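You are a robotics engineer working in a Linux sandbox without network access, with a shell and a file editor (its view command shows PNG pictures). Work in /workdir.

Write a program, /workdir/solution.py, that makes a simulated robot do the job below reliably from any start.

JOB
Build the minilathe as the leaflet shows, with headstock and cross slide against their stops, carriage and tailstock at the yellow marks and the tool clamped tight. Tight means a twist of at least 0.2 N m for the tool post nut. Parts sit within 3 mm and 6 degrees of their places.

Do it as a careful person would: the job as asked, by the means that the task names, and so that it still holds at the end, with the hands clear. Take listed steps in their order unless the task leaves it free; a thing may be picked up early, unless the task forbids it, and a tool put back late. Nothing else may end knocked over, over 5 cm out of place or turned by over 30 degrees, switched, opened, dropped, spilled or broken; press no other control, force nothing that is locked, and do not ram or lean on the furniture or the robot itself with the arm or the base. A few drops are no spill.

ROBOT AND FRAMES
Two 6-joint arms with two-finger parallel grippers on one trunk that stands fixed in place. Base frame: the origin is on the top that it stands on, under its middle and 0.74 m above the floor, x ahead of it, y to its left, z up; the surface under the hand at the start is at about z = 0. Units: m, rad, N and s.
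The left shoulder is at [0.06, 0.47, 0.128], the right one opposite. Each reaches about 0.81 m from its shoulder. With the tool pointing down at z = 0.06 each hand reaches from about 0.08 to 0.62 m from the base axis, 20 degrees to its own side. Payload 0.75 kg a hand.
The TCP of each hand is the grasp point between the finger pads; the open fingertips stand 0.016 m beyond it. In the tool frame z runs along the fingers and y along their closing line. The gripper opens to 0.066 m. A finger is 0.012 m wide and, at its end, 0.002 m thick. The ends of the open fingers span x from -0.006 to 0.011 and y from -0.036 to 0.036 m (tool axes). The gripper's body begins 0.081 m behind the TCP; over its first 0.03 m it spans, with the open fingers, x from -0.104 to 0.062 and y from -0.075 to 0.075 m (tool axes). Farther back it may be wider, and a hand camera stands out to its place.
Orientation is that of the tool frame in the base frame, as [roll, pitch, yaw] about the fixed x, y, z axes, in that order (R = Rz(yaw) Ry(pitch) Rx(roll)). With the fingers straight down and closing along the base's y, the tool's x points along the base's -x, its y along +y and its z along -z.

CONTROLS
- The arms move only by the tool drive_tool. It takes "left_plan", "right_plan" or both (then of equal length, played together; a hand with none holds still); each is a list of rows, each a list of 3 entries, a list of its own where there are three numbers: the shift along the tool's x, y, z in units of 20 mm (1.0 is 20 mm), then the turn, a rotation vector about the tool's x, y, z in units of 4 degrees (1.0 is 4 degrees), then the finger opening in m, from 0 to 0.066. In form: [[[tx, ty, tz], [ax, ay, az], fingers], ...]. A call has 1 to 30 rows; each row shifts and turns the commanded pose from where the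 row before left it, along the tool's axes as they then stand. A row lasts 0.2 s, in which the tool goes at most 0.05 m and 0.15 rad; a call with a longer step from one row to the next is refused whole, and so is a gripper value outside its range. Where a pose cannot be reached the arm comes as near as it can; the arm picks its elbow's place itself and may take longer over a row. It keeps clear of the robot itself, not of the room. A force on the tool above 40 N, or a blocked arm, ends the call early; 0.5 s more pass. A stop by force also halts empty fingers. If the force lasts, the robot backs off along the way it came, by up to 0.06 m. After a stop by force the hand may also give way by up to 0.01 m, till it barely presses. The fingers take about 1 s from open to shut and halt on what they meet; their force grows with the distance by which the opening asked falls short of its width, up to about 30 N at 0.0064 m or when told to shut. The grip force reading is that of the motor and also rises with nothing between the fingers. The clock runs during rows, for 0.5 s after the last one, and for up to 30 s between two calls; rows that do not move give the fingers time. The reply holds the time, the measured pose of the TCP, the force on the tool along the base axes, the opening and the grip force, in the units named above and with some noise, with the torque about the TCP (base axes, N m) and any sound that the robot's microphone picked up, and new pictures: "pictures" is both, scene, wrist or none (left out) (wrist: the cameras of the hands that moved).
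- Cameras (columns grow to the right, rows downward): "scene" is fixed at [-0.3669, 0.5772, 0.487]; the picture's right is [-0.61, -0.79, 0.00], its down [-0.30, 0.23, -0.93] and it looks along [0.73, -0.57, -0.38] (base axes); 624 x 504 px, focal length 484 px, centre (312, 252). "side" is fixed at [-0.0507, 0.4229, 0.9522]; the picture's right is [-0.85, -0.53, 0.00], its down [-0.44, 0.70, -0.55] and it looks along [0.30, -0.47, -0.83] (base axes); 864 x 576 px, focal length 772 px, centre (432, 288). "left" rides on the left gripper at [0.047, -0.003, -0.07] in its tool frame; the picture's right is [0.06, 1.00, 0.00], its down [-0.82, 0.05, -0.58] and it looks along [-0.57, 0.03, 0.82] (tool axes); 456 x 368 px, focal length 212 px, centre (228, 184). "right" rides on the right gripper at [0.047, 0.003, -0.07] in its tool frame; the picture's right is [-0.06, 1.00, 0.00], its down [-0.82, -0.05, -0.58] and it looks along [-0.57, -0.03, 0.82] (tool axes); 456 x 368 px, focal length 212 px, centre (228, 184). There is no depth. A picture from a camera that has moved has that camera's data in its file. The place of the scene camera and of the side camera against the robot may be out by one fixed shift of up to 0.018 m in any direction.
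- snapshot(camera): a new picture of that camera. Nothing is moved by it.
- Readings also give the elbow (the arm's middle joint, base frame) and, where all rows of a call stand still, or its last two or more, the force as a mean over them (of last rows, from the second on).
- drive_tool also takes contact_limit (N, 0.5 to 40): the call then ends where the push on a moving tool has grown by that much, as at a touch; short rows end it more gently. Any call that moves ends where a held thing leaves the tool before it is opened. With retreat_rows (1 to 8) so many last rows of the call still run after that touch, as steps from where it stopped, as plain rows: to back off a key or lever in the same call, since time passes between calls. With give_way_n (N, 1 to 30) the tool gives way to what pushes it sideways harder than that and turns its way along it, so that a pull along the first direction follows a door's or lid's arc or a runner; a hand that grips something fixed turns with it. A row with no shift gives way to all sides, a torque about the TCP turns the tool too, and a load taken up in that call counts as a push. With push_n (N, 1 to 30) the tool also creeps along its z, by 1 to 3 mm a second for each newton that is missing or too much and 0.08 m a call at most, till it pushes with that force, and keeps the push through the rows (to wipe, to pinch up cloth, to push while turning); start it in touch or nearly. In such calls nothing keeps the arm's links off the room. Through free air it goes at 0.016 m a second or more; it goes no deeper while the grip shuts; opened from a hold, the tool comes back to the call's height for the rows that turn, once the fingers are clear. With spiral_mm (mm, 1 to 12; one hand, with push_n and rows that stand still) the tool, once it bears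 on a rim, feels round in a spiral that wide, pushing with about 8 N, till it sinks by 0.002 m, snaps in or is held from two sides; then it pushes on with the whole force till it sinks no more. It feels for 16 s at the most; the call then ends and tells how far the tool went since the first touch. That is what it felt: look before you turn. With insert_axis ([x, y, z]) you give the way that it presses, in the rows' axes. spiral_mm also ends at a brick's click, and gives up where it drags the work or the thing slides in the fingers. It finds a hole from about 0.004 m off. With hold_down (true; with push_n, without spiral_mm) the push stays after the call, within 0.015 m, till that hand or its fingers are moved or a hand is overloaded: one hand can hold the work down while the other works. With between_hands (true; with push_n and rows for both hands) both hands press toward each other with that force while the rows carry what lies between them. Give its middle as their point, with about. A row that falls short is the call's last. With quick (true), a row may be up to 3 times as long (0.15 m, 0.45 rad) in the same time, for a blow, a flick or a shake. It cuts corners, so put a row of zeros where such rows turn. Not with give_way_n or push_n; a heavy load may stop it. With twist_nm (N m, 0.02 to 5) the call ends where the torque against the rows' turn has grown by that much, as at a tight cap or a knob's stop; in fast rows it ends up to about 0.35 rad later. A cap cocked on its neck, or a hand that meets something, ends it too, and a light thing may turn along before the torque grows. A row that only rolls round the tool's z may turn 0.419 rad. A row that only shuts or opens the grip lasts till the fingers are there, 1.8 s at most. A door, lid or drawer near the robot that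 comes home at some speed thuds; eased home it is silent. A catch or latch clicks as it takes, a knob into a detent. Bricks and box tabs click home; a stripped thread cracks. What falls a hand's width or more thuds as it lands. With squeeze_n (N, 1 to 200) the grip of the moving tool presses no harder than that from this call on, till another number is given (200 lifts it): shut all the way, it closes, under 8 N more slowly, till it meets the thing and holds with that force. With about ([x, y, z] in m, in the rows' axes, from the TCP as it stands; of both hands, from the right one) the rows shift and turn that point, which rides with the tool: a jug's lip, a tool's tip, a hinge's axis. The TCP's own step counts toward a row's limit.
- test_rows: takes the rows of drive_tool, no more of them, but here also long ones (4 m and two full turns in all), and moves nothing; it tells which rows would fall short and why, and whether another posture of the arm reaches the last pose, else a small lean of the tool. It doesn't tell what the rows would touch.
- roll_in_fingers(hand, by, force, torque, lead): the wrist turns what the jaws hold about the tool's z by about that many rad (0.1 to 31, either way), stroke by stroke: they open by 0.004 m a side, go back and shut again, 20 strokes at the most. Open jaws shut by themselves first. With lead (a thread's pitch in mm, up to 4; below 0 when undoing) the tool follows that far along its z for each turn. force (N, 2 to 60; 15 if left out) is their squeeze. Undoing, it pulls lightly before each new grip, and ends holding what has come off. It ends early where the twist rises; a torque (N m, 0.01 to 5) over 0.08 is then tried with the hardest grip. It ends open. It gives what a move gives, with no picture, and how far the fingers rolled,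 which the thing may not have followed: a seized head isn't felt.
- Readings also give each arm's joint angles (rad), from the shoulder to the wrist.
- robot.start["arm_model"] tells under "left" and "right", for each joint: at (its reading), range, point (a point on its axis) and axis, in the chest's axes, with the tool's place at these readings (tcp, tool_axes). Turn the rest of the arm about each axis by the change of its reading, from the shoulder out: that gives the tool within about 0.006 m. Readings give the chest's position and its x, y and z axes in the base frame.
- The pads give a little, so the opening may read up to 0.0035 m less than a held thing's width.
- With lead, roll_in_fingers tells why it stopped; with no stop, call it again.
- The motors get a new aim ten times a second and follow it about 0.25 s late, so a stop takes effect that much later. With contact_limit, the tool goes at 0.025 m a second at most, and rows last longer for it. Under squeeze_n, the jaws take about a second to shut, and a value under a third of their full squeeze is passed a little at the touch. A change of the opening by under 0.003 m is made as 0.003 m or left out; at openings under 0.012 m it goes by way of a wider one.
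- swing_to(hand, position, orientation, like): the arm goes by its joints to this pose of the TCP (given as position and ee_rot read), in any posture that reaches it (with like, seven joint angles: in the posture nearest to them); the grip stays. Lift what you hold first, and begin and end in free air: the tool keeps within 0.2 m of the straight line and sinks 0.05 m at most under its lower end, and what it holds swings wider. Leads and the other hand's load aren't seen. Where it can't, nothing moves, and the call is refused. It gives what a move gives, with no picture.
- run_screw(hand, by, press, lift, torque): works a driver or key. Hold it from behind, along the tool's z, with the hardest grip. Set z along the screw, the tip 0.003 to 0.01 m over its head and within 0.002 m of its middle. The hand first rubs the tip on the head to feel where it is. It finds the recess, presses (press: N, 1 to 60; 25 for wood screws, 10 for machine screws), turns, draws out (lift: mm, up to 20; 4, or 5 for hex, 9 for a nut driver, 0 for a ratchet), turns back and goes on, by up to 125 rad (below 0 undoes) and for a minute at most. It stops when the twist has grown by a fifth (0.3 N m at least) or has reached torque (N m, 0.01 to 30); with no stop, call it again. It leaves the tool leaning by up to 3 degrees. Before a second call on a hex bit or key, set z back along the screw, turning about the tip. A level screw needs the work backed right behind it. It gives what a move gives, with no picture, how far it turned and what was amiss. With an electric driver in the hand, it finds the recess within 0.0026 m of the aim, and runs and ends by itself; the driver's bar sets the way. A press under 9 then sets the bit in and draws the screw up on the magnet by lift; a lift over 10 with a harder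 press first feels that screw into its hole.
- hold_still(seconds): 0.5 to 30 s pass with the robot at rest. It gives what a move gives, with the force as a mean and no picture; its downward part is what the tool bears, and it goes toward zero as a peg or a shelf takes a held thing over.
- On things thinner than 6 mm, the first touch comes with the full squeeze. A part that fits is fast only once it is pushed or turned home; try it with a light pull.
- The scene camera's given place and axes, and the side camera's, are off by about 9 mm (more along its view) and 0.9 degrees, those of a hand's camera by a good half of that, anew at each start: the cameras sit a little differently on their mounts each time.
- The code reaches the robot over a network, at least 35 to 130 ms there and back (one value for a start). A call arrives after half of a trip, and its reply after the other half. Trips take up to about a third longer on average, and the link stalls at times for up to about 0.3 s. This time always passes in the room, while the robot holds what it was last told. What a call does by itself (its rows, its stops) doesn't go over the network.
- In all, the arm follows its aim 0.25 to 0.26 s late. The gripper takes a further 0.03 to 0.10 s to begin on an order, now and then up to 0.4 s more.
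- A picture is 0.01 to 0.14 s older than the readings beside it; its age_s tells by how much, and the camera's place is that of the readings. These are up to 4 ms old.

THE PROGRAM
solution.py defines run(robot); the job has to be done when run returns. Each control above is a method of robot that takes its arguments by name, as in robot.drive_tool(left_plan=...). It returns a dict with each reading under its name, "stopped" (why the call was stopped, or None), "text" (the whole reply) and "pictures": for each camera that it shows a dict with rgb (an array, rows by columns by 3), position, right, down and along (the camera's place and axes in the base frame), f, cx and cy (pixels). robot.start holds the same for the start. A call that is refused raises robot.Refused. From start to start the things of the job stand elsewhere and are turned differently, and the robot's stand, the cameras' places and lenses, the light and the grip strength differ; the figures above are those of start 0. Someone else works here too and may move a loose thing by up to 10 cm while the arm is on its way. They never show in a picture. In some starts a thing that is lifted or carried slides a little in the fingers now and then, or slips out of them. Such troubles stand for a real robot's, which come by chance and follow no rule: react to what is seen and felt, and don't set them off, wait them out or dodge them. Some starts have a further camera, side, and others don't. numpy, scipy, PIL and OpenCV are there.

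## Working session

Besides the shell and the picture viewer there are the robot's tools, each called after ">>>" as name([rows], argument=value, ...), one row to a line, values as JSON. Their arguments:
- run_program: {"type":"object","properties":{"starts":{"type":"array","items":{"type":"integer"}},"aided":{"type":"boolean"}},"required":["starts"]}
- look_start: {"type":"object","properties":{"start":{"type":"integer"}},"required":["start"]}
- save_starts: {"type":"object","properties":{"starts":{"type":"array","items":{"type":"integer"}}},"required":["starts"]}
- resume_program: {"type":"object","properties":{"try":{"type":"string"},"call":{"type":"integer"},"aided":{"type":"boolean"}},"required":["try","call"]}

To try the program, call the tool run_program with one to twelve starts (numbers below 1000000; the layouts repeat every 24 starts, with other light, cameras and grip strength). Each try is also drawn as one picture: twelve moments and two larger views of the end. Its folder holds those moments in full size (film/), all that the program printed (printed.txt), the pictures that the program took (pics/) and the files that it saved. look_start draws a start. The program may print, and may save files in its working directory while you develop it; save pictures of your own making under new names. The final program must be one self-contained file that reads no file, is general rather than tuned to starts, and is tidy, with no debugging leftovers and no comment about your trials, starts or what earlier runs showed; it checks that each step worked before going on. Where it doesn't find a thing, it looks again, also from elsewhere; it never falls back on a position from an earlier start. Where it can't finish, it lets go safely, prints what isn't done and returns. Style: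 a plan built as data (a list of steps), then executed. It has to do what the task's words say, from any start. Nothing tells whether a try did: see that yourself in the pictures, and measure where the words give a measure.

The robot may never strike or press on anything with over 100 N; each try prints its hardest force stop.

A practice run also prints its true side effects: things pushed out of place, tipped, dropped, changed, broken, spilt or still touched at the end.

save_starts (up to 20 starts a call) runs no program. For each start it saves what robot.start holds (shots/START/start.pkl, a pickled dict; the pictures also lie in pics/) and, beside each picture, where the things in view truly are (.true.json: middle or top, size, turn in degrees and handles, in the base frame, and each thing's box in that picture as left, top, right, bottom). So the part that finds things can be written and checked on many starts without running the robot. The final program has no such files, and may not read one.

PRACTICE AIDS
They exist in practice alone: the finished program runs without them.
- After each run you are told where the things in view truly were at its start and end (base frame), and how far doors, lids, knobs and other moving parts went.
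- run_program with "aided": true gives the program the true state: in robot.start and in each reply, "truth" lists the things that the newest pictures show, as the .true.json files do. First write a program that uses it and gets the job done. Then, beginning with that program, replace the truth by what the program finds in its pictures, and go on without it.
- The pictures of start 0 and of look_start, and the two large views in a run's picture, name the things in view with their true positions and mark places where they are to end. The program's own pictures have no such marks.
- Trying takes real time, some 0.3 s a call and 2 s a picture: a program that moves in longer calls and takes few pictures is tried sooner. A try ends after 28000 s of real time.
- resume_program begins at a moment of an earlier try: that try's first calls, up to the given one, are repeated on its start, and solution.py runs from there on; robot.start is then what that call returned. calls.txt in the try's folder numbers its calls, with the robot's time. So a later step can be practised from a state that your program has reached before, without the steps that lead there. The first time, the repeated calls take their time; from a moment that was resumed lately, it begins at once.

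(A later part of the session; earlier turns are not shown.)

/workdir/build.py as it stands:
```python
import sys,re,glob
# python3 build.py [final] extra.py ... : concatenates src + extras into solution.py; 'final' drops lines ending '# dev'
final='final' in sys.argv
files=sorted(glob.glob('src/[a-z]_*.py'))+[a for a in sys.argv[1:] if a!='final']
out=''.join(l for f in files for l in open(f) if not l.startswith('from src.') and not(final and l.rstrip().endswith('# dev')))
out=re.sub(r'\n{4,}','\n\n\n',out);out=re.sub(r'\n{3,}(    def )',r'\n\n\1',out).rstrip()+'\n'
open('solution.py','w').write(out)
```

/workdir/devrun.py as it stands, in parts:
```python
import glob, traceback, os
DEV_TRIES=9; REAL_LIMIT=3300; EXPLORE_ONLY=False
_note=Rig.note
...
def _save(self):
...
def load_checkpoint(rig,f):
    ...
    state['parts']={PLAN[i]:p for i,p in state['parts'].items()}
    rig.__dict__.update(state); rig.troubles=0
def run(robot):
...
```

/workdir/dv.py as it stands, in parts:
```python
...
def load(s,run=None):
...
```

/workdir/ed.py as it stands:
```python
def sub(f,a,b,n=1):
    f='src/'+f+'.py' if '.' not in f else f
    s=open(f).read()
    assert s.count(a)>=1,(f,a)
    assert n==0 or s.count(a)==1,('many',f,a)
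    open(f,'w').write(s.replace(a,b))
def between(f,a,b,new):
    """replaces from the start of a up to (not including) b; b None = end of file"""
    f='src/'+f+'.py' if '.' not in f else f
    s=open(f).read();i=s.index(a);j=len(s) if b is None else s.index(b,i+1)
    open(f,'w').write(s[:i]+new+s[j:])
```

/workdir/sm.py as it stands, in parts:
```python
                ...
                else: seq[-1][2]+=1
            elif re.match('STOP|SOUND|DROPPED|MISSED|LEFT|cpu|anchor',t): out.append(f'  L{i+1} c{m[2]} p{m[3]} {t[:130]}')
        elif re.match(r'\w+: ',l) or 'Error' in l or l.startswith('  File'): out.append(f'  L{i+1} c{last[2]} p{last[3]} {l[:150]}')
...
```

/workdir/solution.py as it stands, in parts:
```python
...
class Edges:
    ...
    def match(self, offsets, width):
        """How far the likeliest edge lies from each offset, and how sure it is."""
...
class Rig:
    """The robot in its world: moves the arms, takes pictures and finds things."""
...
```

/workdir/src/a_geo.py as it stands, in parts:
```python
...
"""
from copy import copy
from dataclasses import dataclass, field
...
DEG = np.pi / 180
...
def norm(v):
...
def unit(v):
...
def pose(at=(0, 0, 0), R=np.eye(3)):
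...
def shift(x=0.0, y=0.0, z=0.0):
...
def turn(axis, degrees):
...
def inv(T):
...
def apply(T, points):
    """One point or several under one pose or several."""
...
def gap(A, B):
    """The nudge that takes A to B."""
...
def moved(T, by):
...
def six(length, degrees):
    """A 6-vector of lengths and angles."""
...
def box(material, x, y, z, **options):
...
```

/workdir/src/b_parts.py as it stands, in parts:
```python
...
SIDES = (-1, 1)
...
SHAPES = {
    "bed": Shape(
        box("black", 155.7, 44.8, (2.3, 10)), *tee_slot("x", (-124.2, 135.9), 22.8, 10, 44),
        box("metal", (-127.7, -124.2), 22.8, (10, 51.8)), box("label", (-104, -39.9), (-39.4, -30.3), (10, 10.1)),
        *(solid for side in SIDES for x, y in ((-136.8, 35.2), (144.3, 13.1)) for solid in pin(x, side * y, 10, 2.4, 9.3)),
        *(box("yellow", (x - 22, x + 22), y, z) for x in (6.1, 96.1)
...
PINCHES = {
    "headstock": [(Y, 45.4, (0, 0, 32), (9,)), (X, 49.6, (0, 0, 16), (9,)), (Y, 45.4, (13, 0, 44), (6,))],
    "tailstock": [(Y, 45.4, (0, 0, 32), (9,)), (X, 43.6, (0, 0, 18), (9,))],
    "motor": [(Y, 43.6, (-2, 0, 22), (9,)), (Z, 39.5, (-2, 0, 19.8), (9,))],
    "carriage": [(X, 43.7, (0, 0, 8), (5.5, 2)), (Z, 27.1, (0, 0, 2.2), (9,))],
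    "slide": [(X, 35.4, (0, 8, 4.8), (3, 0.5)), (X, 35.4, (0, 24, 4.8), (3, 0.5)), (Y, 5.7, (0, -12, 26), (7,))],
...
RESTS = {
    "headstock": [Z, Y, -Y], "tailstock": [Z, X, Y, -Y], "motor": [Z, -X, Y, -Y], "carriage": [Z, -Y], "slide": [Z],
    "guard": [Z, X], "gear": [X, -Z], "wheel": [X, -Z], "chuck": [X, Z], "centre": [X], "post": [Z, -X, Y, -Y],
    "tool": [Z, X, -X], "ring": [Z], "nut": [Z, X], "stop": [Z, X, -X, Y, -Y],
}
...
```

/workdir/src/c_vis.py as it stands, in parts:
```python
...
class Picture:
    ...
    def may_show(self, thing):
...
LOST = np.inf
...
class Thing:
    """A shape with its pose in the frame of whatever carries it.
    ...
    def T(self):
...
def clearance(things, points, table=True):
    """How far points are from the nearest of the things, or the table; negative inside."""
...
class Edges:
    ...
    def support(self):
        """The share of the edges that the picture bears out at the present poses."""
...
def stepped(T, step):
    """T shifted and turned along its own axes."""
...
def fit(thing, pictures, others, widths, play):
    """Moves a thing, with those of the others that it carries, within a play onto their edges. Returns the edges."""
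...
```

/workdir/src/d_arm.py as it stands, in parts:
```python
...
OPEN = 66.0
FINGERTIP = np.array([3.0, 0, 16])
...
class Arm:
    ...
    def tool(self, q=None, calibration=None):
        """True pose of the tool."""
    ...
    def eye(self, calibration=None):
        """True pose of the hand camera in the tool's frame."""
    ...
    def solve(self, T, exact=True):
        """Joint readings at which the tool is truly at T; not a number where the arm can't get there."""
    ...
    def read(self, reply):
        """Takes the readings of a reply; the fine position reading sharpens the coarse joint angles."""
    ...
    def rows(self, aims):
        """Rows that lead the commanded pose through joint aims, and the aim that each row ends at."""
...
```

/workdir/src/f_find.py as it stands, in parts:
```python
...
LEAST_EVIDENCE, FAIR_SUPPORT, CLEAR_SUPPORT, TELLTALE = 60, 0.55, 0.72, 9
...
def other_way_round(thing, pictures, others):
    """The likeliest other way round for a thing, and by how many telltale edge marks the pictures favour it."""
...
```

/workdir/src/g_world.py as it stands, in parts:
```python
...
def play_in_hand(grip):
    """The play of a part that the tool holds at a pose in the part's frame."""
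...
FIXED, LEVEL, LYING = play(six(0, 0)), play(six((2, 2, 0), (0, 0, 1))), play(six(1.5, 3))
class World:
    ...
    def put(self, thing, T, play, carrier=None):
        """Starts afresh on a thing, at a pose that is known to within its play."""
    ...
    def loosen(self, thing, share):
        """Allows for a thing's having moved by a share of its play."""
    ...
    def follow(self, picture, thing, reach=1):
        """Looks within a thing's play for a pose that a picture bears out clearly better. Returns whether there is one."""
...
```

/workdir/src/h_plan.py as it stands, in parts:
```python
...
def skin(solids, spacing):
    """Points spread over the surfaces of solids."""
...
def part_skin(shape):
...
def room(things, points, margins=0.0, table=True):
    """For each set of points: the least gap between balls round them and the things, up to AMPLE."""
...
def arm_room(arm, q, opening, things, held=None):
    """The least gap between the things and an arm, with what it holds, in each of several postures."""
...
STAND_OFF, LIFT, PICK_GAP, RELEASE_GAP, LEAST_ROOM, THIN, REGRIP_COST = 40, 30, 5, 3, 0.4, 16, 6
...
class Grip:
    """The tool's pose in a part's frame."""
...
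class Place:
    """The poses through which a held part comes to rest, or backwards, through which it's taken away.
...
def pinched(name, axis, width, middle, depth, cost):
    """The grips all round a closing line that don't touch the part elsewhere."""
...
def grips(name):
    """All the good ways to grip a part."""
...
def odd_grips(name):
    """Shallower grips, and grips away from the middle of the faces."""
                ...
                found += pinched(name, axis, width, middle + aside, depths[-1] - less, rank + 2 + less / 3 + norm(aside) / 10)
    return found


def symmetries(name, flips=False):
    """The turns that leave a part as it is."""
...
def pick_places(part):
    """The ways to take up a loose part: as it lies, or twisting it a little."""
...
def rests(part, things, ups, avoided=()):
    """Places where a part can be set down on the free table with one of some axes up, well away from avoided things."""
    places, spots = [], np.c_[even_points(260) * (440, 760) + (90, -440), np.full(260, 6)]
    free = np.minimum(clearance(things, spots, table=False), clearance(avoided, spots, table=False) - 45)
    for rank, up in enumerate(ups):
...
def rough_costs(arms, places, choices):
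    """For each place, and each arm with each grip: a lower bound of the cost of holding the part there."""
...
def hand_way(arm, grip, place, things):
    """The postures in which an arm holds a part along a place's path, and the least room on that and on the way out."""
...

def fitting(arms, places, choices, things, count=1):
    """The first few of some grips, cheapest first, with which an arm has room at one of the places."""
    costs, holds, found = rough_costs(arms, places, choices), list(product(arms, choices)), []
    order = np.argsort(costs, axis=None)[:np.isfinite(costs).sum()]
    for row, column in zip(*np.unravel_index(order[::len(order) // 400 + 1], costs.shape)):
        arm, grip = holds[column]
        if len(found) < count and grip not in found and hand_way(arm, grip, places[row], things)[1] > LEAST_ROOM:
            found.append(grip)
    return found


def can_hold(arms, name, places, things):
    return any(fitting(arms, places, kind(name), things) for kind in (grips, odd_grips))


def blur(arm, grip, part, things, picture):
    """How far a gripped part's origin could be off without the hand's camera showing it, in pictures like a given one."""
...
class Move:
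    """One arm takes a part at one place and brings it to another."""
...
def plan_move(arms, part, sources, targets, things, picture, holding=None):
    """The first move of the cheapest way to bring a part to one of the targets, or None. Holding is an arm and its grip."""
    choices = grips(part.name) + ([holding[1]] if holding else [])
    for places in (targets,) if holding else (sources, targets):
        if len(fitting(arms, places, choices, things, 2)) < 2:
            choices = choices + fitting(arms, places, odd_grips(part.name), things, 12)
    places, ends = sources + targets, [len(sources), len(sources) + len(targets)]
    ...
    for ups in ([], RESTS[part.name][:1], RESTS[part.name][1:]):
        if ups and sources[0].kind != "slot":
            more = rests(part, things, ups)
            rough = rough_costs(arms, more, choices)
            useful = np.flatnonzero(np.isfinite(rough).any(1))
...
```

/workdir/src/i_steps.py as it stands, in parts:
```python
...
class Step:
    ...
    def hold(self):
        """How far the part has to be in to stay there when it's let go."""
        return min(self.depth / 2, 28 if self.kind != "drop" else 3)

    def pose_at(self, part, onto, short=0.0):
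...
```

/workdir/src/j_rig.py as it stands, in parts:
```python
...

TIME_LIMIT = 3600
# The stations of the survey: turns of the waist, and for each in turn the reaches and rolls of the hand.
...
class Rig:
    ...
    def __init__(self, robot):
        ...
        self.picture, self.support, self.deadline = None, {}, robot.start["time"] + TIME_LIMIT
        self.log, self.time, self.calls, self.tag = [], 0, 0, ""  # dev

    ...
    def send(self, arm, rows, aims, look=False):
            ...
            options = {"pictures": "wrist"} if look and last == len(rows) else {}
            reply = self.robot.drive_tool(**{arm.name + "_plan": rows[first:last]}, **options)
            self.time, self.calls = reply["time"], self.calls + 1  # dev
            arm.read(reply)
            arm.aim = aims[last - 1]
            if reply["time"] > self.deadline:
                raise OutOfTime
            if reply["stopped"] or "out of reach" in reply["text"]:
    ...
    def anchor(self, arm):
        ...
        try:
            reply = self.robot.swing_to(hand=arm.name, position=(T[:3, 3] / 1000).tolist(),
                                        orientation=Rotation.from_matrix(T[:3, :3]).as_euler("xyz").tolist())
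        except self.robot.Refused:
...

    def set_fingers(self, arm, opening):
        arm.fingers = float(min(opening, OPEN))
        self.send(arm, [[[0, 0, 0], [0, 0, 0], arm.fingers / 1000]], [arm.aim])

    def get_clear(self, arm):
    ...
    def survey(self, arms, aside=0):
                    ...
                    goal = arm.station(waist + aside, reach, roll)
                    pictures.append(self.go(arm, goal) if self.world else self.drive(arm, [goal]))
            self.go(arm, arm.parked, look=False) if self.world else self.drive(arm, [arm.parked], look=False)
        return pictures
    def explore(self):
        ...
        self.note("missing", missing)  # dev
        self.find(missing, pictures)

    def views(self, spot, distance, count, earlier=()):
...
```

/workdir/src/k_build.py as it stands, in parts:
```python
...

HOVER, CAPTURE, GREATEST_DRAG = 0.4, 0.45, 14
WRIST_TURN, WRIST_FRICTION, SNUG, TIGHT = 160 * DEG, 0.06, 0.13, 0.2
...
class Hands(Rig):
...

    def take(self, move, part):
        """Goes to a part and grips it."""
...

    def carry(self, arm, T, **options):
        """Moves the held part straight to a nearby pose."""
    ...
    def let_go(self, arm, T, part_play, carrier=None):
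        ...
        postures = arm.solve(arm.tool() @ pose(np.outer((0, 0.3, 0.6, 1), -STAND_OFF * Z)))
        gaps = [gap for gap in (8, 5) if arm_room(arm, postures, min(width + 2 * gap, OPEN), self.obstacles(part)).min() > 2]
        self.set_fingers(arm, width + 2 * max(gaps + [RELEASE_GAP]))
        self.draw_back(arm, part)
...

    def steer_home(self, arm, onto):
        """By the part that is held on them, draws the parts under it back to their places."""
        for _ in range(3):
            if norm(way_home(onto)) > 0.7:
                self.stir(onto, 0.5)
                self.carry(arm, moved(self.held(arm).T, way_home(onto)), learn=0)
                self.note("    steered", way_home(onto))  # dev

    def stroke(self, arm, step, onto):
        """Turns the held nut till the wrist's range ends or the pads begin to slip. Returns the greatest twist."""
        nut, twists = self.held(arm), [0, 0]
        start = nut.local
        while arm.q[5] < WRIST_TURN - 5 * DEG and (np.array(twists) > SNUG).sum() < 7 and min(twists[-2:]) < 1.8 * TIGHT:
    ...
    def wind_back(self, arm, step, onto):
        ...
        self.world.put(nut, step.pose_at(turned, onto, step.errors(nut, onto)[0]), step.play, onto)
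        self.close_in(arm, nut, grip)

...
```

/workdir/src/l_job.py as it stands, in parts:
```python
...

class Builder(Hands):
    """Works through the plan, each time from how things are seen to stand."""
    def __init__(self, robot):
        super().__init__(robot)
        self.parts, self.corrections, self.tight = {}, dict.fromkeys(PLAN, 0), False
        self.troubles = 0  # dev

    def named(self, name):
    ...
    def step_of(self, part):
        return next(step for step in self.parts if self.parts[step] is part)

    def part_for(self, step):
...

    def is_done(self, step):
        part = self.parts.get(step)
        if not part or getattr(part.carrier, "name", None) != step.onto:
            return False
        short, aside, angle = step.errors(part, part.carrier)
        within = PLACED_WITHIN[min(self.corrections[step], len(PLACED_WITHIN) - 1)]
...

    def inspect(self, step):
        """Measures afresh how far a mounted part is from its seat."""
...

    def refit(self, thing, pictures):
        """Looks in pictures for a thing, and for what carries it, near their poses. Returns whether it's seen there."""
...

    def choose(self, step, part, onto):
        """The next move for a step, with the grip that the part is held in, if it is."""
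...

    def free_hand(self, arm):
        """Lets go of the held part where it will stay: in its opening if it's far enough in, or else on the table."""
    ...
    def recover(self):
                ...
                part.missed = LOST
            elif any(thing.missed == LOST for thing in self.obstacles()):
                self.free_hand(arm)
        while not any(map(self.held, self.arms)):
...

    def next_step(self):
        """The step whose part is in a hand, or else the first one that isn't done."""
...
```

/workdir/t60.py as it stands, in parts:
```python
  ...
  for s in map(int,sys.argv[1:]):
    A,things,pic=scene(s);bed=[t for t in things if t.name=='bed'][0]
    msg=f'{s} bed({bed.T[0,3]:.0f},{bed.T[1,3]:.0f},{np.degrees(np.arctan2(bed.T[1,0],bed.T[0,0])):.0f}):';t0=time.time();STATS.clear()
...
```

```bash
cd /workdir; export OMP_NUM_THREADS=1; ls runs/026_start1 runs/026_start1/film | head -40 | tr '\n' ' '; cat > e3.py <<'EOF'
from ed import *
# ---- planner
between('h_plan','def fitting','def blur','''def fitting(arms, places, choices, things, count=1):
    """The first few pairs of an arm and one of some grips, cheapest first, that have room at one of the places."""
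    costs, holds, found = rough_costs(arms, places, choices), list(product(arms, choices)), []
    order = np.argsort(costs, axis=None)[:np.isfinite(costs).sum()]
    for row, column in zip(*np.unravel_index(order[::len(order) // 400 + 1], costs.shape)):
        if len(found) < count and holds[column] not in found and hand_way(*holds[column], places[row], things)[1] > LEAST_ROOM:
            found.append(holds[column])
    return found


def in_the_way(things, points, margin):
    return [thing for thing in things if room([thing], points, table=False).min() < margin]


''')
sub('h_plan','choices = choices + fitting(arms, places, odd_grips(part.name), things, 12)','choices = choices + [grip for _, grip in fitting(arms, places, odd_grips(part.name), things, 12)]')
sub('h_plan','clearance(avoided, spots, table=False) - 45','clearance(avoided, spots, table=False) - 60')
sub('h_plan','''        if ups and sources[0].kind != "slot":
            more = rests(part, things, ups)
''','''        more = rests(part, things, ups) if sources[0].kind != "slot" else []
        if more:
''')
sub('h_plan','''    choices = grips(part.name) + ([holding''','''    if not targets:
        return None
    choices = grips(part.name) + ([holding''')
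sub('h_plan','''    return found


def in_the_way''','''    return found


def in_the_way''')
sub('h_plan','''    costs, holds, found = rough_costs(arms, places, choices), list(product(arms, choices)), []
''','''    if not choices:
        return []
    costs, holds, found = rough_costs(arms, places, choices), list(product(arms, choices)), []
''')
sub('i_steps','''        return min(self.depth / 2, 28 if self.kind != "drop" else 3)''','''        return {"drop": 3, "screw": 1.5}.get(self.kind, min(self.depth / 2, 28))''')
open('src/i_steps.py','a').write('''

def rehearsal(T):
    """Each step, with the thing that its part goes onto and all that stands built by then, for a bed at a pose."""
    built = [Thing("bed", SHAPES["bed"], T)]
    for step in PLAN:
        yield step, next(thing for thing in built if thing.name == step.onto), built
        built = built + [Thing(step.part, SHAPES[step.part], next(thing.T for thing in built if thing.name == step.onto) @ step.seat)]


def buildable(arms, T, things):
    """Whether every part can be brought to its seat on a bed at a pose; those at the ends are tried first."""
    stages = sorted(rehearsal(T), key=lambda stage: -norm((stage[1].T @ stage[0].seat - T)[:2, 3]))
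    return all(fitting(arms, [place for place in seat_places(step, onto) if not place.short], grips(step.part), things + built)
               for step, onto, built in stages)


# ---------------------------------------------------------------- dragging the bed

DRAG_STRIDE, BED_PIVOT = 15, 125
BED_OUTLINE = skin([box("black", 155.7, 44.8, (4, 8))], 14)


def dragged(T, at, by):
    """The bed's pose after its point at a distance along it has been shifted; its other end trails."""
    point = apply(T, at * X) + by
    along = unit(point - apply(T, -np.sign(at) * BED_PIVOT * X)) * np.sign(at)
    return pose(point, np.c_[along, np.cross(Z, along), Z]) @ shift(-at)


def awkwardness(arms, T):
    """For a bed at a pose: by how many degrees an arm's waist would be overturned to hold a hand above either end."""
    ends = apply(T, np.outer(SIDES, 165 * X))[:, None, :2] - [arm.shoulder[:2] for arm in arms]
    waists = np.abs(np.arctan2(ends[..., 1], ends[..., 0])) / DEG + np.maximum(np.abs(norm(ends) - 410) - 190, 0)
    return np.maximum(waists.min(1) - 70, 0).max()


def plan_drag(arms, bed, fixed, loose):
    """The easiest drag after which the lathe can be built, and the loose things that are in its way; or None."""
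    options, least = [], min(room(fixed, apply(bed.T, BED_OUTLINE), table=False) - 1, 10)
    for at, angle in product((-100, -60, 60, 110), range(-105, 106, 15)):
        way, path = (bed.T @ turn(Z, angle))[:3, 0] * np.sign(at) * DRAG_STRIDE, [bed.T]
        while len(path) < 20 and room(fixed, apply(dragged(path[-1], at, way), BED_OUTLINE), table=False) > least:
            path = path + [dragged(path[-1], at, way)]
            if awkwardness(arms, path[-1]) < 16:
                blockers = in_the_way(loose, apply(np.array(path), BED_OUTLINE), 15)
                options.append((len(path) + 4 * len(blockers) + 0.8 * awkwardness(arms, path[-1]), at, np.array(path), blockers))
    for cost, at, path, blockers in sorted(options, key=lambda option: option[0])[:150]:
        things = fixed + [thing for thing in loose if thing not in blockers]
        there, back = Place(path, PICK_GAP), Place(path[::-1], PICK_GAP)
        for arm, grip in fitting(arms, [there], pinched("bed", Y, 45.6, (at, 0, 32), 9, 0), things, 4):
            if hand_way(arm, grip, back, things)[1] > 2 and buildable(arms, path[-1], fixed):
                return Move(arm, grip, back, there, cost), blockers
    return None
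''')
# ---- skills
between('k_build','    def take(','    def carry(','''    def reach_for(self, arm, part, grip, gap):
        """Goes to where the hand has a part before it, with room for each finger."""
        self.open_to(arm, grip.width + 2 * gap)
        self.go(arm, arm.solve(part.T @ grip.T @ shift(0, 0, -STAND_OFF)))
        self.expect(part)

    def take(self, move, part):
        """Goes to a part and grips it."""
        arm, source = move.arm, move.source
        self.world.put(part, source.askew.T if source.askew else source.path[-1], part.play, part.carrier)
        aimed = Grip(inv(part.T) @ source.path[-1] @ move.grip.T, move.grip.width)
        self.tag = "take " + part.name  # dev
        self.reach_for(arm, part, aimed, source.gap)
        self.note("  standoff", arm.name, gap(part.T @ aimed.T @ shift(0, 0, -STAND_OFF), arm.tool()) / six(1, 1), self.s(part))  # dev
        turned, lead = other_way_round(part, [self.picture], self.obstacles(part))
        self.note("  way round", round(lead, 1))  # dev
        if lead > TELLTALE and not part.carrier:
            self.world.put(part, turned, LYING)
            raise Trouble(f"the {part.name} lies the other way round")
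        self.hand_over(arm, part, move.grip, self.close_in(arm, part, aimed, (22, 9, 3)))

    def close_in(self, arm, part, grip, distances=()):
        """Brings the open fingers round a part by way of some distances from it, and shuts them. Returns their offset."""
        opening = arm.fingers
        try:
            for back in (*distances, 0, 0, 0):
                self.stir(part, 0.1)
                self.shift_to(arm, part.T @ grip.T @ shift(0, 0, -back))
                self.expect(part)
                off = gap(np.eye(4), inv(part.T @ grip.T) @ arm.tool())
                if norm(off[:3]) < 1.0:
                    break
            if norm(off[:3]) > 3.5:
                raise Trouble(f"the fingers don't get round the {part.name}")
            self.set_fingers(arm, 0)
            self.note("  gripped", off / six(1, 1), self.s(part), "width", round(arm.width, 1), grip.width)  # dev
            if not -3.5 < arm.width - grip.width < 2:
                self.set_fingers(arm, opening)
                raise Lost(part)
        except Trouble:
            self.shift_to(arm, arm.tool() @ shift(0, 0, -STAND_OFF))
            raise
        return gap(np.eye(4), inv(part.T @ grip.T) @ arm.tool())

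    def hand_over(self, arm, part, grip, offset):
        """Enters a part as held; the fingers have taken up some of their offset from the grip."""
        held = stepped(grip.T, offset * (1, 0, 1, 0, 1, 0))
        self.world.put(part, arm.tool() @ inv(held), play_in_hand(held), arm)

    def drag(self, move, bed):
        """Grips the bed and draws it over the table, pulling the harder the more it lags."""
        arm, grip, pull = move.arm, move.grip, np.zeros(3)
        at = apply(grip.T, FINGERTIP)[0]
        self.tag = "drag"  # dev
        self.reach_for(arm, bed, grip, PICK_GAP)
        self.close_in(arm, bed, grip, (22, 9))
        try:
            for _ in range(2 * len(move.target.path) + 6):
                start, left = apply(arm.tool(), FINGERTIP), apply(move.target.path[-1] - bed.T, at * X)
                if norm(left) < DRAG_STRIDE / 3:
                    break
                stride = unit(left) * min(norm(left), DRAG_STRIDE)
                self.shift_to(arm, dragged(bed.T, at, stride) @ grip.T, look=False, learn=0, push=pull, about=FINGERTIP)
                gain = (apply(arm.tool(), FINGERTIP) - start) * (1, 1, 0)
                self.world.put(bed, dragged(bed.T, at, gain), LEVEL)
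                self.look(arm)
                self.note("    drag", stride, gain, "pull", pull, "force", self.last["force"], bed.T[:2, 3], round(np.arctan2(bed.T[1, 0], bed.T[0, 0]) / DEG, 1), self.s(bed), round(arm.width, 1))  # dev
                self.expect(bed)
                pull = pull + 0.3 * (stride - gain)
                pull = unit(pull) * min(norm(pull), GREATEST_PULL)
        finally:
            self.drive(arm, [arm.q], look=False, learn=0)
            self.set_fingers(arm, OPEN)
            self.world.loosen(bed, 2)
            self.draw_back(arm, bed)

''')
sub('k_build','HOVER, CAPTURE, GREATEST_DRAG = 0.4, 0.45, 14','HOVER, CAPTURE, GREATEST_SHOVE, GREATEST_PULL = 0.4, 0.45, 14, 24')
sub('k_build','GREATEST_DRAG','GREATEST_SHOVE')
sub('k_build','        self.close_in(arm, nut, grip)','        self.hand_over(arm, nut, grip, self.close_in(arm, nut, grip))')
sub('k_build','def reach_for(self, arm, part, grip, gap)','def reach_for(self, arm, part, grip, spare)')
sub('k_build','self.open_to(arm, grip.width + 2 * gap)','self.open_to(arm, grip.width + 2 * spare)')
sub('k_build','''        gaps = [gap for gap in (8, 5) if arm_room(arm, postures, min(width + 2 * gap, OPEN), self.obstacles(part)).min() > 2]
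        self.set_fingers(arm, width + 2 * max(gaps + [RELEASE_GAP]))''','''        spares = [spare for spare in (8, 5) if arm_room(arm, postures, min(width + 2 * spare, OPEN), self.obstacles(part)).min() > 2]
        self.set_fingers(arm, width + 2 * max(spares + [RELEASE_GAP]))''')
between('k_build','    def steer_home','    def stroke','''    def steer_home(self, arm, onto):
        """By the part that is held on them, draws the parts under it back to their places, as long as they follow."""
        for share in (1, 1.5, 1.5):
            home = way_home(onto)
            if norm(home) > 0.9:
                self.stir(onto, 0.5)
                self.carry(arm, moved(self.held(arm).T, share * home), learn=0)
                self.note("    steered", way_home(onto))  # dev
            if norm(way_home(onto)) > norm(home) - 0.2 and norm(home) < 1.5:
                break

''')
# ---- rig
sub('j_rig','''            reply = self.robot.drive_tool(**{arm.name + "_plan": rows[first:last]}, **options)
''','''            try:
                reply = self.robot.drive_tool(**{arm.name + "_plan": rows[first:last]}, **options)
            except self.robot.Refused as error:
                raise Trouble(f"the {arm.name} arm refuses: {error}")
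            self.truth = reply.get("truth") or self.truth  # dev
''')
sub('j_rig','self.log, self.time, self.calls, self.tag = [], 0, 0, ""  # dev','self.log, self.time, self.calls, self.tag, self.truth = [], 0, 0, "", None  # dev')
sub('j_rig','''    def set_fingers(self, arm, opening):
        arm.fingers = float(min(opening, OPEN))
        self.send(arm, [[[0, 0, 0], [0, 0, 0], arm.fingers / 1000]], [arm.aim])
''','''    def set_fingers(self, arm, opening, look=False):
        arm.fingers = float(min(opening, OPEN))
        self.send(arm, [[[0, 0, 0], [0, 0, 0], arm.fingers / 1000]], [arm.aim], look)

    def look(self, arm):
        self.set_fingers(arm, arm.fingers, look=True)
''')
sub('j_rig','''                    pictures.append(self.go(arm, goal) if self.world else self.drive(arm, [goal]))
''','''                    with suppress(Trouble):
                        pictures.append(self.go(arm, goal) if self.world else self.drive(arm, [goal]))
''')
sub('a_geo','from copy import copy','from contextlib import suppress\nfrom copy import copy')
sub('j_rig','''        self.find(missing, pictures)
''','''        for thing in self.find(missing, pictures):
            missing.remove(thing.name)
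        if missing:
            self.find(missing, self.survey(self.arms, -9))
''')
sub('j_rig','TIME_LIMIT = 3600','TIME_LIMIT, TIME_TO_LET_GO = 5000, 400')
between('j_rig','''        try:
            reply = self.robot.swing_to''','    def go(','''        with suppress(self.robot.Refused):
            arm.read(self.robot.swing_to(hand=arm.name, position=(T[:3, 3] / 1000).tolist(),
                                         orientation=Rotation.from_matrix(T[:3, :3]).as_euler("xyz").tolist()))
            arm.anchored = True
            self.calls += 1  # dev

''')
# ---- job
sub('l_job','''        return next(step for step in self.parts if self.parts[step] is part)
''','''        return max((step for step in PLAN if step.part == part.name), key=lambda step: self.parts.get(step) is part)

    def loose(self):
        return [thing for thing in self.world.things if thing.name in PINCHES and not thing.carrier]
''')
sub('l_job','''    def is_done(self, step):
        part = self.parts.get(step)
        if not part or getattr(part.carrier, "name", None) != step.onto:
            return False
''','''    def is_mounted(self, step):
        return step in self.parts and isinstance(self.parts[step].carrier, Thing)

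    def is_done(self, step):
        if not self.is_mounted(step):
            return False
        part = self.parts[step]
''')
between('l_job','    def inspect','    def refit','''    def measure(self, step, pictures):
        """Puts a mounted part where along its way some pictures bear it out best."""
        part = self.parts[step]
        onto, others, start = part.carrier, self.obstacles(part), part.local
        pictures = [picture for picture in pictures if picture.may_show(part)]

        def worth(local):
            part.local = local
            return sum(e.length * (e.support() - 0.5) for e in fit(part, pictures, others, [1], 0.3 * step.play))

        trials = [inv(onto.T) @ step.pose_at(part, onto, short) for short in np.arange(0, min(step.depth, 22), 2)]
        gains = np.array([worth(local) for local in trials]) - worth(start)
        part.local = start
        if gains.max() > TELLTALE:
            self.note("  measured", part.name, gains.round())  # dev
            self.world.put(part, onto.T @ trials[gains.argmax()], step.play, onto)
            for picture in pictures:
                self.see(picture)

    def inspect(self, steps, spots, distance):
        """Measures afresh, in views of some spots, how far some steps' parts are from their seats."""
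        self.tag = "inspect"  # dev
        before = self.report(steps)  # dev
        for step in steps:
            part = self.parts[step]
            self.world.put(part, step.pose_at(part, part.carrier, step.errors(part, part.carrier)[0]), step.play, part.carrier)
        pictures = [picture for spot in spots for picture in self.views(spot, distance, 2)]
        for step in steps:
            self.measure(step, pictures)
        self.note("  inspected", before, "\\n             ->", self.report(steps))  # dev

    def report(self, steps):  # dev
        return " ".join("%s %.1f/%.1f/%.1f" % (s.part[:5], e[0], norm(e[1]), e[2] / DEG) for s in steps if self.is_mounted(s) for e in [s.errors(self.parts[s], self.parts[s].carrier)])  # dev

''')
between('l_job','    def choose','    def free_hand','''    def places(self, step, part, onto):
        """Where a step's part can be taken, and where it's to be brought."""
        if step.has_entered(part, onto):
            return ([Place(part.T[None] @ twin, PICK_GAP, 0, "slot") for twin in symmetries(part.name)],
                    seat_places(step, onto, step.errors(part, onto)[0]))
        return pick_places(part), seat_places(step, onto)

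    def choose(self, part, sources, targets):
        """The next move that brings a part toward one of the targets, with the grip that it's held in, if it is."""
        arm = part.carrier if isinstance(part.carrier, Arm) else None
        move = plan_move(self.arms, part, sources, targets, self.obstacles(part), self.picture, arm and self.hold(arm))
        if not move:
            if arm:
                self.free_hand(arm)
            raise Trouble(f"the {part.name} can't be reached")
        self.note(" plan", part.name, move.arm.name, "cost", round(move.cost, 1), move.target.kind, move.target.short, "w", round(move.grip.width), "askew" * bool(move.source.askew), "odd" * (move.grip.cost > 1.9), "tilt", *(round(np.degrees(np.arccos(-(p.path[-1] @ move.grip.T)[2, 2]))) for p in (move.source, move.target)))  # dev
        return move

    def pick_up(self, part, sources, targets):
        move = self.choose(part, sources, targets)
        with remembered(part, move.source.path[-1] @ move.grip.T):
            self.take(move, part)
            if move.source.kind != "slot":
                self.lift(move.arm)

    def set_aside(self, part, avoided):
        """Moves a loose part to a free place well away from the lathe and from some other things."""
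        self.note(" ASIDE", part.name)  # dev
        targets = rests(part, self.obstacles(part), RESTS[part.name][:1] + [part.T[2, :3]], avoided + [self.named("bed")])
        self.pick_up(part, pick_places(part), targets)
        move = self.choose(part, pick_places(part), targets)
        self.set_down(move.arm, move.target)

    def blocker(self, part, sources, targets):
        """A loose thing that lies in a part's way to its seat, or without which alone the hand would have room."""
        others = [thing for thing in self.loose() if thing is not part]
        for other in in_the_way(others, apply(targets[0].path, part_skin(part.shape)), 5):
            return other
        for places in (sources, targets):
            if not fitting(self.arms, places, grips(part.name), self.obstacles(part)):
                for other in sorted(others, key=lambda thing: norm(thing.middle - places[0].path[-1, :3, 3]))[:3]:
                    if not other.failed_tries and fitting(self.arms, places, grips(part.name), self.obstacles(part, other)):
                        other.failed_tries = (np.eye(4),)
                        return other
        return None

    def make_room(self):
        """Brings the bed one move nearer to where all seats are in reach, or moves a part that the lathe would hem in.

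        Returns whether there was anything to do.
        """
        bed, loose = self.named("bed"), self.loose()
        fixed = self.obstacles(bed, *loose)
        found = not buildable(self.arms, bed.T, fixed) and plan_drag(self.arms, bed, fixed, loose)
        if found:
            move, blockers = found
            self.note(" DRAG", move.arm.name, len(move.target.path), move.target.path[-1][:2], [t.name for t in blockers])  # dev
            swept = [Thing(bed.name, bed.shape, T) for T in move.target.path]
            self.set_aside(blockers[0], swept) if blockers else self.drag(move, bed)
            return True
        for (step, _, built), part in product(rehearsal(bed.T), loose):
            if part.name == step.part:
                sources = [place for place in pick_places(part) if not place.askew]
                now, then = (fitting(self.arms, sources, grips(part.name), things) for things in (self.obstacles(part), fixed + built))
                if now and not then:
                    self.set_aside(part, [])
                    return True
        return False

    def advance(self, step):
        """Brings a step's part one move nearer to its seat."""
        part, onto = self.part_for(step), self.named(step.onto)
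        if part.carrier is onto and step.errors(part, onto)[0] < 4:
            self.inspect([step], [part.middle], 45 + part.shape.radius)
            if self.is_done(step):
                return
            self.expect(part)
            self.corrections[step] += 1
        if not isinstance(part.carrier, Arm):
            other = self.blocker(part, *self.places(step, part, onto))
            if other:
                return self.set_aside(other, [part])
            self.pick_up(part, *self.places(step, part, onto))
        move = self.choose(part, *self.places(step, part, onto))
        with remembered(part, move.target.path[-1] @ move.grip.T):
            self.set_down(move.arm, move.target) if move.target.kind == "rest" else self.mount(move, step, onto)

''')
sub('l_job','''            elif any(thing.missed == LOST for thing in self.obstacles()):
''','''            elif any(thing.missed == LOST for thing in self.obstacles()) or not self.may_go_on(self.step_of(part)):
''')
between('l_job','    def next_step',None,'''    def may_go_on(self, step):
        """Whether a step has its part and all steps before it have theirs mounted."""
        return step in self.parts and all(map(self.is_mounted, PLAN[:PLAN.index(step)]))

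    def next_step(self):
        """The step whose part is in a hand, or else the first one that isn't done."""
        held = [step for step, part in self.parts.items() if isinstance(part.carrier, Arm)]
        return next(iter(held + [step for step in PLAN if not self.is_done(step)]), None)

    def prepare(self):
        """Makes room till there's nothing more to do."""
        for _ in range(TRIES):
            try:
                self.recover()
                self.checkpoint(PLAN[0])  # dev
                if not self.make_room():
                    return
            except Trouble as error:
                print(f"making room: {error}")

    def build(self):
        """Does the next step again and again, till a last look finds all done or one has failed too often."""
        tries, reviewed = dict.fromkeys(PLAN + [None], 0), False
        while max(tries.values()) < TRIES:
            step = self.next_step()
            try:
                self.recover()
                step = self.next_step()
                self.checkpoint(step or PLAN[-1])  # dev
                if step:
                    reviewed = False
                    self.advance(step)
                elif reviewed:
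                    return
                else:
                    self.inspect(PLAN, apply(self.named("bed").T, [(x, 0, 80) for x in (-100, 0, 105)]), 110)
                    reviewed = True
            except Trouble as error:
                print(f"{step.part if step else 'last look'}: {error}")
            tries[step] += 1

    def finish(self):
        """Lets go of whatever is held and takes the hands clear."""
        self.deadline += TIME_TO_LET_GO
        for arm in self.arms * 2 if self.world else ():
            with suppress(Trouble, OutOfTime):
                if self.held(arm):
                    self.free_hand(arm)
                if norm(arm.q - arm.parked) > 8 * DEG:
                    self.go(arm, arm.parked, look=False)


def run(robot):
    builder = Builder(robot)
    try:
        builder.explore()
        builder.prepare()
        builder.build()
    except (Trouble, OutOfTime) as error:
        print(f"Giving up: {error}")
    builder.finish()
    left = [f"{step.part} on {step.onto}" for step in PLAN if not builder.is_done(step)]
    print("Not done: " + ", ".join(left) if left else "The lathe is built.")
''')
sub('j_rig','raise OutOfTime','raise OutOfTime("time is up")')
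sub('l_job','''class Builder(Hands):''','''@contextmanager
def remembered(part, tool):
    """Notes the tool's pose on a part if trouble comes of it, so that the next try is made in another way."""
    try:
        yield
    except Trouble:
        part.failed_tries += (tool,)
        raise


class Builder(Hands):''')
sub('l_job','        self.troubles = 0  # dev\n','')
sub('a_geo','import suppress','import contextmanager, suppress')
sub('l_job','''                    if not other.failed_tries and fitting(self.arms, places, grips(part.name), self.obstacles(part, other)):
                        other.failed_tries = (np.eye(4),)
                        return other''','''                    if other not in self.moved and fitting(self.arms, places, grips(part.name), self.obstacles(part, other)):
                        return other''')
sub('l_job','''        self.note(" ASIDE", part.name)  # dev
''','''        self.note(" ASIDE", part.name)  # dev
        self.moved.append(part)
''')
sub('l_job','self.parts, self.corrections, self.tight = {}, dict.fromkeys(PLAN, 0), False','self.parts, self.corrections, self.moved, self.tight = {}, dict.fromkeys(PLAN, 0), [], False')
sub('l_job','if now and not then:','if now and not then and self.moved.count(part) < 2:')
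EOF
python3 e3.py; cat > t64.py <<'EOF'
# make_room offline
from t60 import *
from src.l_job import *
class Fake(Builder):
    def __init__(s,A,things,pic):
        s.arms,s.picture,s.moved,s.parts=A,pic,[],{};s.world=type('W',(),{})();s.world.things=things;s.msg=''
    def note(s,*a): pass
    def pick_up(s,part,src,tg):
        s.m=s.choose(part,src,tg); s.part=part; s.msg+=f' aside {part.name} c{s.m.cost:.0f} ->{s.m.target.path[-1][:2,3].round()}'
    def set_down(s,arm,place): s.part.local=place.path[-1]
    def drag(s,move,bed):
        bed.local=T=move.target.path[-1]; s.msg+=f' DRAG {move.arm.name} at {apply(move.grip.T,FINGERTIP)[0]:.0f} n{len(move.target.path)} tilt {tilt(T@move.grip.T):.0f} ->{T[:2,3].round()} {np.degrees(np.arctan2(T[1,0],T[0,0])):.0f} awk {awkwardness(s.arms,T):.0f}'
if __name__=='__main__':
  for s in map(int,sys.argv[1:]):
    A,things,pic=scene(s);F=Fake(A,things,pic);t0=time.time()
    try:
        for k in range(8):
            if not F.make_room(): break
    except Trouble as e: F.msg+=f' TROUBLE {e}'
    print(s,f'awk {awkwardness(A,F.named("bed").T):.0f}',F.msg,f'{time.time()-t0:.0f}s',flush=True)
    pickle.dump([(t.name,t.T) for t in things],open(f'/tmp/room{s}.pkl','wb'))
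EOF
(timeout 500 python3 t64.py 4 13 0 1 2 3 5 6 7 8 9 10 > /tmp/p1.txt 2>&1 & timeout 500 python3 t64.py 20 18 11 12 14 15 16 17 19 21 22 23; wait); cat /tmp/p1.txt
```

```text
runs/026_start1: calls.txt ck124.pkl ck144.pkl ck172.pkl ck195.pkl ck223.pkl ck257.pkl ck283.pkl ck297.pkl ck320.pkl ck344.pkl ck364.pkl ck367.pkl ck391.pkl ck410.pkl ck427.pkl ck435.pkl ck446.pkl ck458.pkl ck476.pkl ck495.pkl ck521.pkl ck551.pkl ck568.pkl ck588.pkl ck605.pkl ck636.pkl ck658.pkl ck668.pkl ck67.pkl ck684.pkl ck711.pkl ck721.pkl ck737.pkl ck804.pkl ck824.pkl ck853.pkl ck854.pkl ck97.pkl 20 awk 17  aside tool c8 ->[ 512. -438.] 287s
18 awk 0  DRAG right at -97 n2 tilt 15 ->[300. -37.] 88 awk 0 aside tool c9 ->[ 111. -289.] 15s
11 awk 9  2s
12 awk 0  2s
14 awk 0  2s
15 awk 0  5s
16 awk 16  3s
17 awk 4  3s
19 awk 0  5s
21 awk 0  DRAG right at -102 n2 tilt 15 ->[ 294. -162.] -95 awk 0 7s
22 awk 0  DRAG left at -97 n2 tilt 15 ->[340. -51.] -94 awk 0 6s
23 awk 0  3s
4 awk 6  aside motor c3 ->[470. 232.] aside nut c6 ->[ 476. -339.] DRAG right at -59 n14 tilt 0 ->[ 240. -124.] -138 awk 6 aside post c6 ->[ 326. -301.] 30s
13 awk 11  DRAG right at 59 n6 tilt 0 ->[ 260. -239.] 3 awk 11 5s
0 awk 0  5s
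1 awk 0  2s
2 awk 0  3s
3 awk 0  2s
5 awk 21  3s
6 awk 7  2s
7 awk 0  2s
8 awk 36  2s
9 awk 0  DRAG right at -102 n2 tilt 15 ->[ 340. -107.] -94 awk 0 8s
10 awk 0  2s
```

```bash
cd /workdir; export OMP_NUM_THREADS=1; cat > t65.py <<'EOF'
from t64 import *
def bad(A,T,fixed): return [st.part for st,onto,built in rehearsal(T) if not fitting(A,[p for p in seat_places(st,onto) if not p.short],grips(st.part),fixed+built)]
for s in (18,21,22,9,20):
    A,things,pic=scene(s);F=Fake(A,things,pic);bed=F.named('bed');fixed=F.obstacles(bed,*F.loose());print(s,bad(A,bed.T,fixed))
least=min(room(fixed, apply(bed.T, BED_OUTLINE), table=False) - 1, 10);print(least)
for at, angle in product((-100, -60, 60, 110), range(-105, 106, 30)):
        way, path = (bed.T @ turn(Z, angle))[:3, 0] * np.sign(at) * DRAG_STRIDE, [bed.T]
        while len(path) < 20 and room(fixed, apply(dragged(path[-1], at, way), BED_OUTLINE), table=False) > least:
            path = path + [dragged(path[-1], at, way)]
        k=int(np.argmin([awkwardness(A,T) for T in path]));T=path[k]
        if awkwardness(A,T)<12:
          path=np.array(path[:k+1]);f=fitting(A,[Place(path,5)],pinched("bed", Y, 45.6, (at, 0, 32), 9, 0),fixed,4)
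          print(at,angle,k,T[:2,3].round(),round(np.degrees(np.arctan2(T[1,0],T[0,0]))),round(awkwardness(A,T)),len(f),bad(A,T,fixed))
EOF
python3 t65.py
```

```text
18 ['centre']
21 ['centre']
22 ['centre']
9 ['centre']
20 ['headstock', 'carriage', 'stop', 'wheel']
10
-60 75 7 [268.  21.] -145 10 4 ['stop']
```

```bash
cd /workdir; export OMP_NUM_THREADS=1; cat > e4.py <<'EOF'
from ed import *
between('i_steps','    for at, angle in product((-100','    for cost, at, path','''    for at, angle in product((-100, -60, 60, 110), range(-100, 101, 10)):
        way, path = turn(Z, angle)[:3, 0] * np.sign(at) * DRAG_STRIDE, [bed.T]
        for _ in range(19):
            path = path + [dragged(path[-1], at, path[-1][:3, :3] @ way)]
            if room(fixed, apply(path[-1], BED_OUTLINE), table=False) < least:
                break
            if awkwardness(arms, path[-1]) < 13:
                blockers = in_the_way(loose, apply(np.array(path), BED_OUTLINE), 15)
                options.append((len(path) + 4 * len(blockers) + awkwardness(arms, path[-1]), at, np.array(path), blockers))
''')
between('i_steps','        for arm, grip in fitting(arms, [there]','    return None','''        holds = fitting(arms, [there], pinched("bed", Y, 45.6, (at, 0, 32), 9, 0), things, 4)
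        holds = [hold for hold in holds if hand_way(*hold, back, things)[1] > 2]
        if holds and buildable(arms, path[-1], fixed):
            return Move(*holds[0], back, there, cost), blockers
''')
sub('i_steps','[:150]','[:100]')
sub('h_plan','order[::len(order) // 400 + 1]','order[::len(order) // 1500 + 1]')
between('k_build','            for _ in range(2 * len(move.target.path) + 6):','                stride = unit','''            points = apply(move.target.path, at * X)
            for _ in range(2 * len(points) + 6):
                start, lefts = apply(arm.tool(), FINGERTIP), points - apply(bed.T, at * X)
                if norm(lefts[-1]) < DRAG_STRIDE / 3:
                    break
                left = lefts[min(norm(lefts).argmin() + 1, len(lefts) - 1)]
''')
sub('k_build','''        try:
            points = apply(move.target.path, at * X)
''','''        try:
''')
sub('k_build','''        at = apply(grip.T, FINGERTIP)[0]
''','''        at = apply(grip.T, FINGERTIP)[0]
        points = apply(move.target.path, at * X)
''')
sub('t60.py',"A,things,pic=scene(s);bed=","A,things,pic=scene(s)\n    for t,(n,T) in zip(things,pickle.load(open(f'/tmp/room{s}.pkl','rb'))): t.local=T\n    bed=")
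EOF
python3 e4.py; (timeout 500 python3 t64.py 4 13 9 21 > /tmp/p1.txt 2>&1 && timeout 300 python3 t60.py 4 13 >> /tmp/p1.txt 2>&1 & timeout 500 python3 t64.py 20 18 22; timeout 300 python3 t60.py 20 18; wait); cat /tmp/p1.txt
```

```text
20 awk 5  aside post c5 ->[ 512. -438.] DRAG right at 63 n7 tilt 15 ->[ 262. -114.] -145 awk 5 aside tool c10 ->[154.  12.] 25s
18 awk 0  aside tool c9 ->[ 111. -289.] 11s
22 awk 0  3s
20 bed(262,-114,-145): head[R30>60c18 R15>15] gear[L19>33] chuc[L2>30] moto[L9>15c13 R30>30] guar[L15>15c17 R30>30] carr[R45>45] slid[R35>0] post[R0>0] tool[R15>15c15] ring[R1>0] nut[R2>0] tail[*R30>30c25 R30>60] cent[R15>61c15] stop[R15>15c20 R0>0] whee[L4>30] whee[R15>45] 50s
18 bed(308,-41,91): head[R30>30] gear[L15>15c16 R15>21] chuc[L30>30] moto[L41>45] guar[L60>60] carr[R1>0c20 L15>15] slid[L30>30] post[R15>15] tool[R15>15] ring[R0>0] nut[R14>15c20 R0>0] tail[R30>30] cent[R19>21c15] stop[R45>45c21 L15>15] whee[L2>30] whee[R31>30c17 L30>30] 58s
4 awk 0  aside post c6 ->[ 476. -433.] aside nut c6 ->[ 487. -315.] DRAG right at 63 n16 tilt 15 ->[ 274. -172.] 108 awk 0 29s
13 awk 11  DRAG right at 59 n6 tilt 0 ->[ 260. -239.] 3 awk 11 13s
9 awk 0  5s
21 awk 0  2s
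4 bed(274,-172,108): head[R1>0] gear[L1>0c15 R30>30] chuc[R31>30] moto[R22>0] guar[R45>45] carr[R1>0] slid[L17>30c19 R30>30] post[R4>0] tool[R15>15] ring[R2>0] nut[R0>0] tail[R14>15] cent[R22>21c15] stop[R17>15c14] whee[R17>15] whee[L2>30c13] 42s
13 bed(260,-239,3): head[R14>15] gear[L15>15c19 R15>33] chuc[L16>61] moto[R1>0] guar[L15>15c14 R15>15] carr[R30>30] slid[R31>30] post[R15>15] tool[R15>15] ring[R1>0] nut[R3>0] tail[R30>30] cent[R26>21c14] stop[R19>45c16 R15>15] whee[R23>15] whee[R33>21] 57s
```

```bash
cd /workdir; export OMP_NUM_THREADS=1; cat > e5.py <<'EOF'
from ed import *
sub('j_rig','self.truth = reply.get("truth") or self.truth  # dev','self.keep_truth(reply.get("truth") or [])  # dev')
sub('j_rig','[], 0, 0, "", None  # dev','[], 0, 0, "", []  # dev')
between('devrun.py','def run(robot):',None,'''TRUE={'bed':'lathe bed','motor':'motor unit','slide':'cross slide','post':'tool post','ring':'clamp ring','stop':'end stop','tool':'turning tool','centre':'tail centre','guard':'gear guard','gear':'spindle gear','chuck':'lathe chuck','wheel':'handwheel','nut':'tool post nut'}
def _keep(self,seen):
    for t in seen:
        same=[o for o in self.truth if o['name']==t['name']]
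        if t['name']=='handwheel':
            same=[o for o in same if not any(o is n for n in seen)] if len(same)>1 else []
        if same:
            o=min(same,key=lambda o:norm(np.subtract(o['centre'],t['centre']))); self.truth=[x for x in self.truth if x is not o]
        self.truth=self.truth+[t]
Rig.keep_truth=_keep
def verdict(self):
    bed=[t for t in self.truth if t['name']=='lathe bed']
    if not bed: return 'no truth'
    T=shift(*np.array(bed[0]['centre'][:2])*1000)@turn(Z,bed[0]['yaw']); out=[]
    for step,onto,built in rehearsal(T):
        S=onto.T@step.seat; c=apply(S,SHAPES[step.part].centre)
        t=min((t for t in self.truth if t['name']==TRUE.get(step.part,step.part)),key=lambda t:norm(np.array(t['centre'])*1000-c),default=None)
        if t is None: out.append(step.part+':?'); continue
        e=(np.array(t['centre'])*1000-c)@T[:3,:3]; yaw=(t['yaw']-bed[0]['yaw']+180)%360-180
        bad=not SHAPES[step.part].round and ((abs(yaw)>3 and not(step.part=='stop' and abs(yaw)>176)) or t['tilt']>2)
        if norm(e)>1.7 or bad: out.append(f"{step.part}:{e.round(1)}"+(f" y{yaw:.0f} t{t['tilt']}" if bad else ''))
    return ' '.join(out) or 'all within 1.7'
def run(robot):
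    import sys
    out=sys.stdout; sys.stdout=sys.stderr=open('notes.txt','w',buffering=1)
    try: run_(robot)
    finally:
        sys.stdout=out; print(open('notes.txt').read().splitlines()[-4][:100])
def run_(robot):
    rig=Builder(robot)
    import signal, resource
    def _alarm(*a): raise OutOfTime('alarm')
    try: signal.signal(signal.SIGALRM,_alarm); signal.alarm(REAL_LIMIT)
    except ValueError: print('no alarm')
    _send=Rig.send; t0=time.time()
    def send(self,*a,**k):
        if time.time()-t0>REAL_LIMIT: raise OutOfTime('real time')
        return _send(self,*a,**k)
    Rig.send=send
    pickle.dump({k:v for k,v in robot.start.items() if k!='pictures'},open('start.pkl','wb'))
    try:
        if robot.start['time']>1: load_checkpoint(rig,open('/workdir/resume.txt').read().strip())
        else: rig.explore()
        if EXPLORE_ONLY: rig.checkpoint(PLAN[0]); return rig.note('rss',resource.getrusage(0).ru_maxrss//1024,'cpu',time.process_time(),'real',time.time()-t0)
        if not rig.parts: rig.prepare()
        rig.build()
    except Exception: traceback.print_exc()
    try: rig.finish()
    except Exception: traceback.print_exc()
    rig.note('LEFT',[s.part for s in PLAN if not rig.is_done(s)])
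    rig.note(rig.report(PLAN))
    rig.note('TRUTH',verdict(rig))
    _save(rig)
    rig.note('cpu',round(time.process_time()),'rss',resource.getrusage(0).ru_maxrss//1024,'real',round(time.time()-t0))
''')
sub('devrun.py','DEV_TRIES=9; REAL_LIMIT=3300;','REAL_LIMIT=3900;')
sub('devrun.py','; rig.troubles=0','')
sub('sm.py',"'STOP|SOUND|DROPPED|MISSED|LEFT|cpu|anchor'","'STOP|SOUND|DROPPED|MISSED|LEFT|cpu|anchor|TRUTH|DRAG|ASIDE|measured'")
sub('sm.py',"re.match(r'\\w+: ',l)","re.match(r'[\\w ]+: ',l)")
EOF
python3 e5.py; python3 build.py devrun.py; python3 -m pyflakes solution.py 2>/dev/null | head; python3 - <<'EOF'
# smoke test of the job loop with a fake robot is not possible; check names at least
import ast,builtins
src=open('solution.py').read();t=ast.parse(src)
import solution as S
names={n.id for n in ast.walk(t) if isinstance(n,ast.Name) and isinstance(n.ctx,ast.Load)}
bound={n.id for n in ast.walk(t) if isinstance(n,ast.Name) and isinstance(n.ctx,ast.Store)}|{a.arg for n in ast.walk(t) if isinstance(n,ast.arguments) for a in n.args+n.kwonlyargs+[x for x in(n.vararg,n.kwarg) if x]}|{n.name for n in ast.walk(t) if isinstance(n,(ast.FunctionDef,ast.ClassDef,ast.ExceptHandler))}
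print(names-bound-set(dir(S))-set(dir(builtins)))
attrs={n.attr for n in ast.walk(t) if isinstance(n,ast.Attribute) and isinstance(n.value,ast.Name) and n.value.id=='self' and isinstance(n.ctx,ast.Load)}
st={n.attr for n in ast.walk(t) if isinstance(n,ast.Attribute) and isinstance(n.ctx,ast.Store)}
print(attrs-st-bound)
EOF
sed -n '/def recover/,/def may_go_on/p' src/l_job.py
```

```text
{'signal', 'sys', 'resource'}
{'__dict__'}
    def recover(self):
        """Finds again whatever has slipped in the fingers or out of them, or isn't where it was."""
        for arm in filter(self.held, self.arms):
            part = self.held(arm)
            self.set_fingers(arm, 0)
            if arm.width < 3:
                self.note("  DROPPED", part.name, part.middle)  # dev
                step, arm.load = self.step_of(part), 0
                fall = cast(self.obstacles(), part.middle, -Z[None])[0][0] - 12
                self.world.put(part, moved(part.T, -Z * fall * (not step.has_entered(part, self.named(step.onto)))), LYING)
                part.missed = LOST
            elif part.missed > MISSED and not self.world.follow(self.picture, part, 3):
                part.missed = LOST
                self.free_hand(arm)
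                part.missed = LOST
            elif any(thing.missed == LOST for thing in self.obstacles()) or not self.may_go_on(self.step_of(part)):
                self.free_hand(arm)
        while not any(map(self.held, self.arms)):
            lost = [thing for thing in self.world.things if thing.missed > MISSED]
            if not lost:
                break
            self.note("  MISSED", [(t.name, round(t.missed, 0)) for t in lost])  # dev
            self.find_again(min(lost, key=lambda thing: len(thing.chain)))

    def may_go_on(self, step):
```

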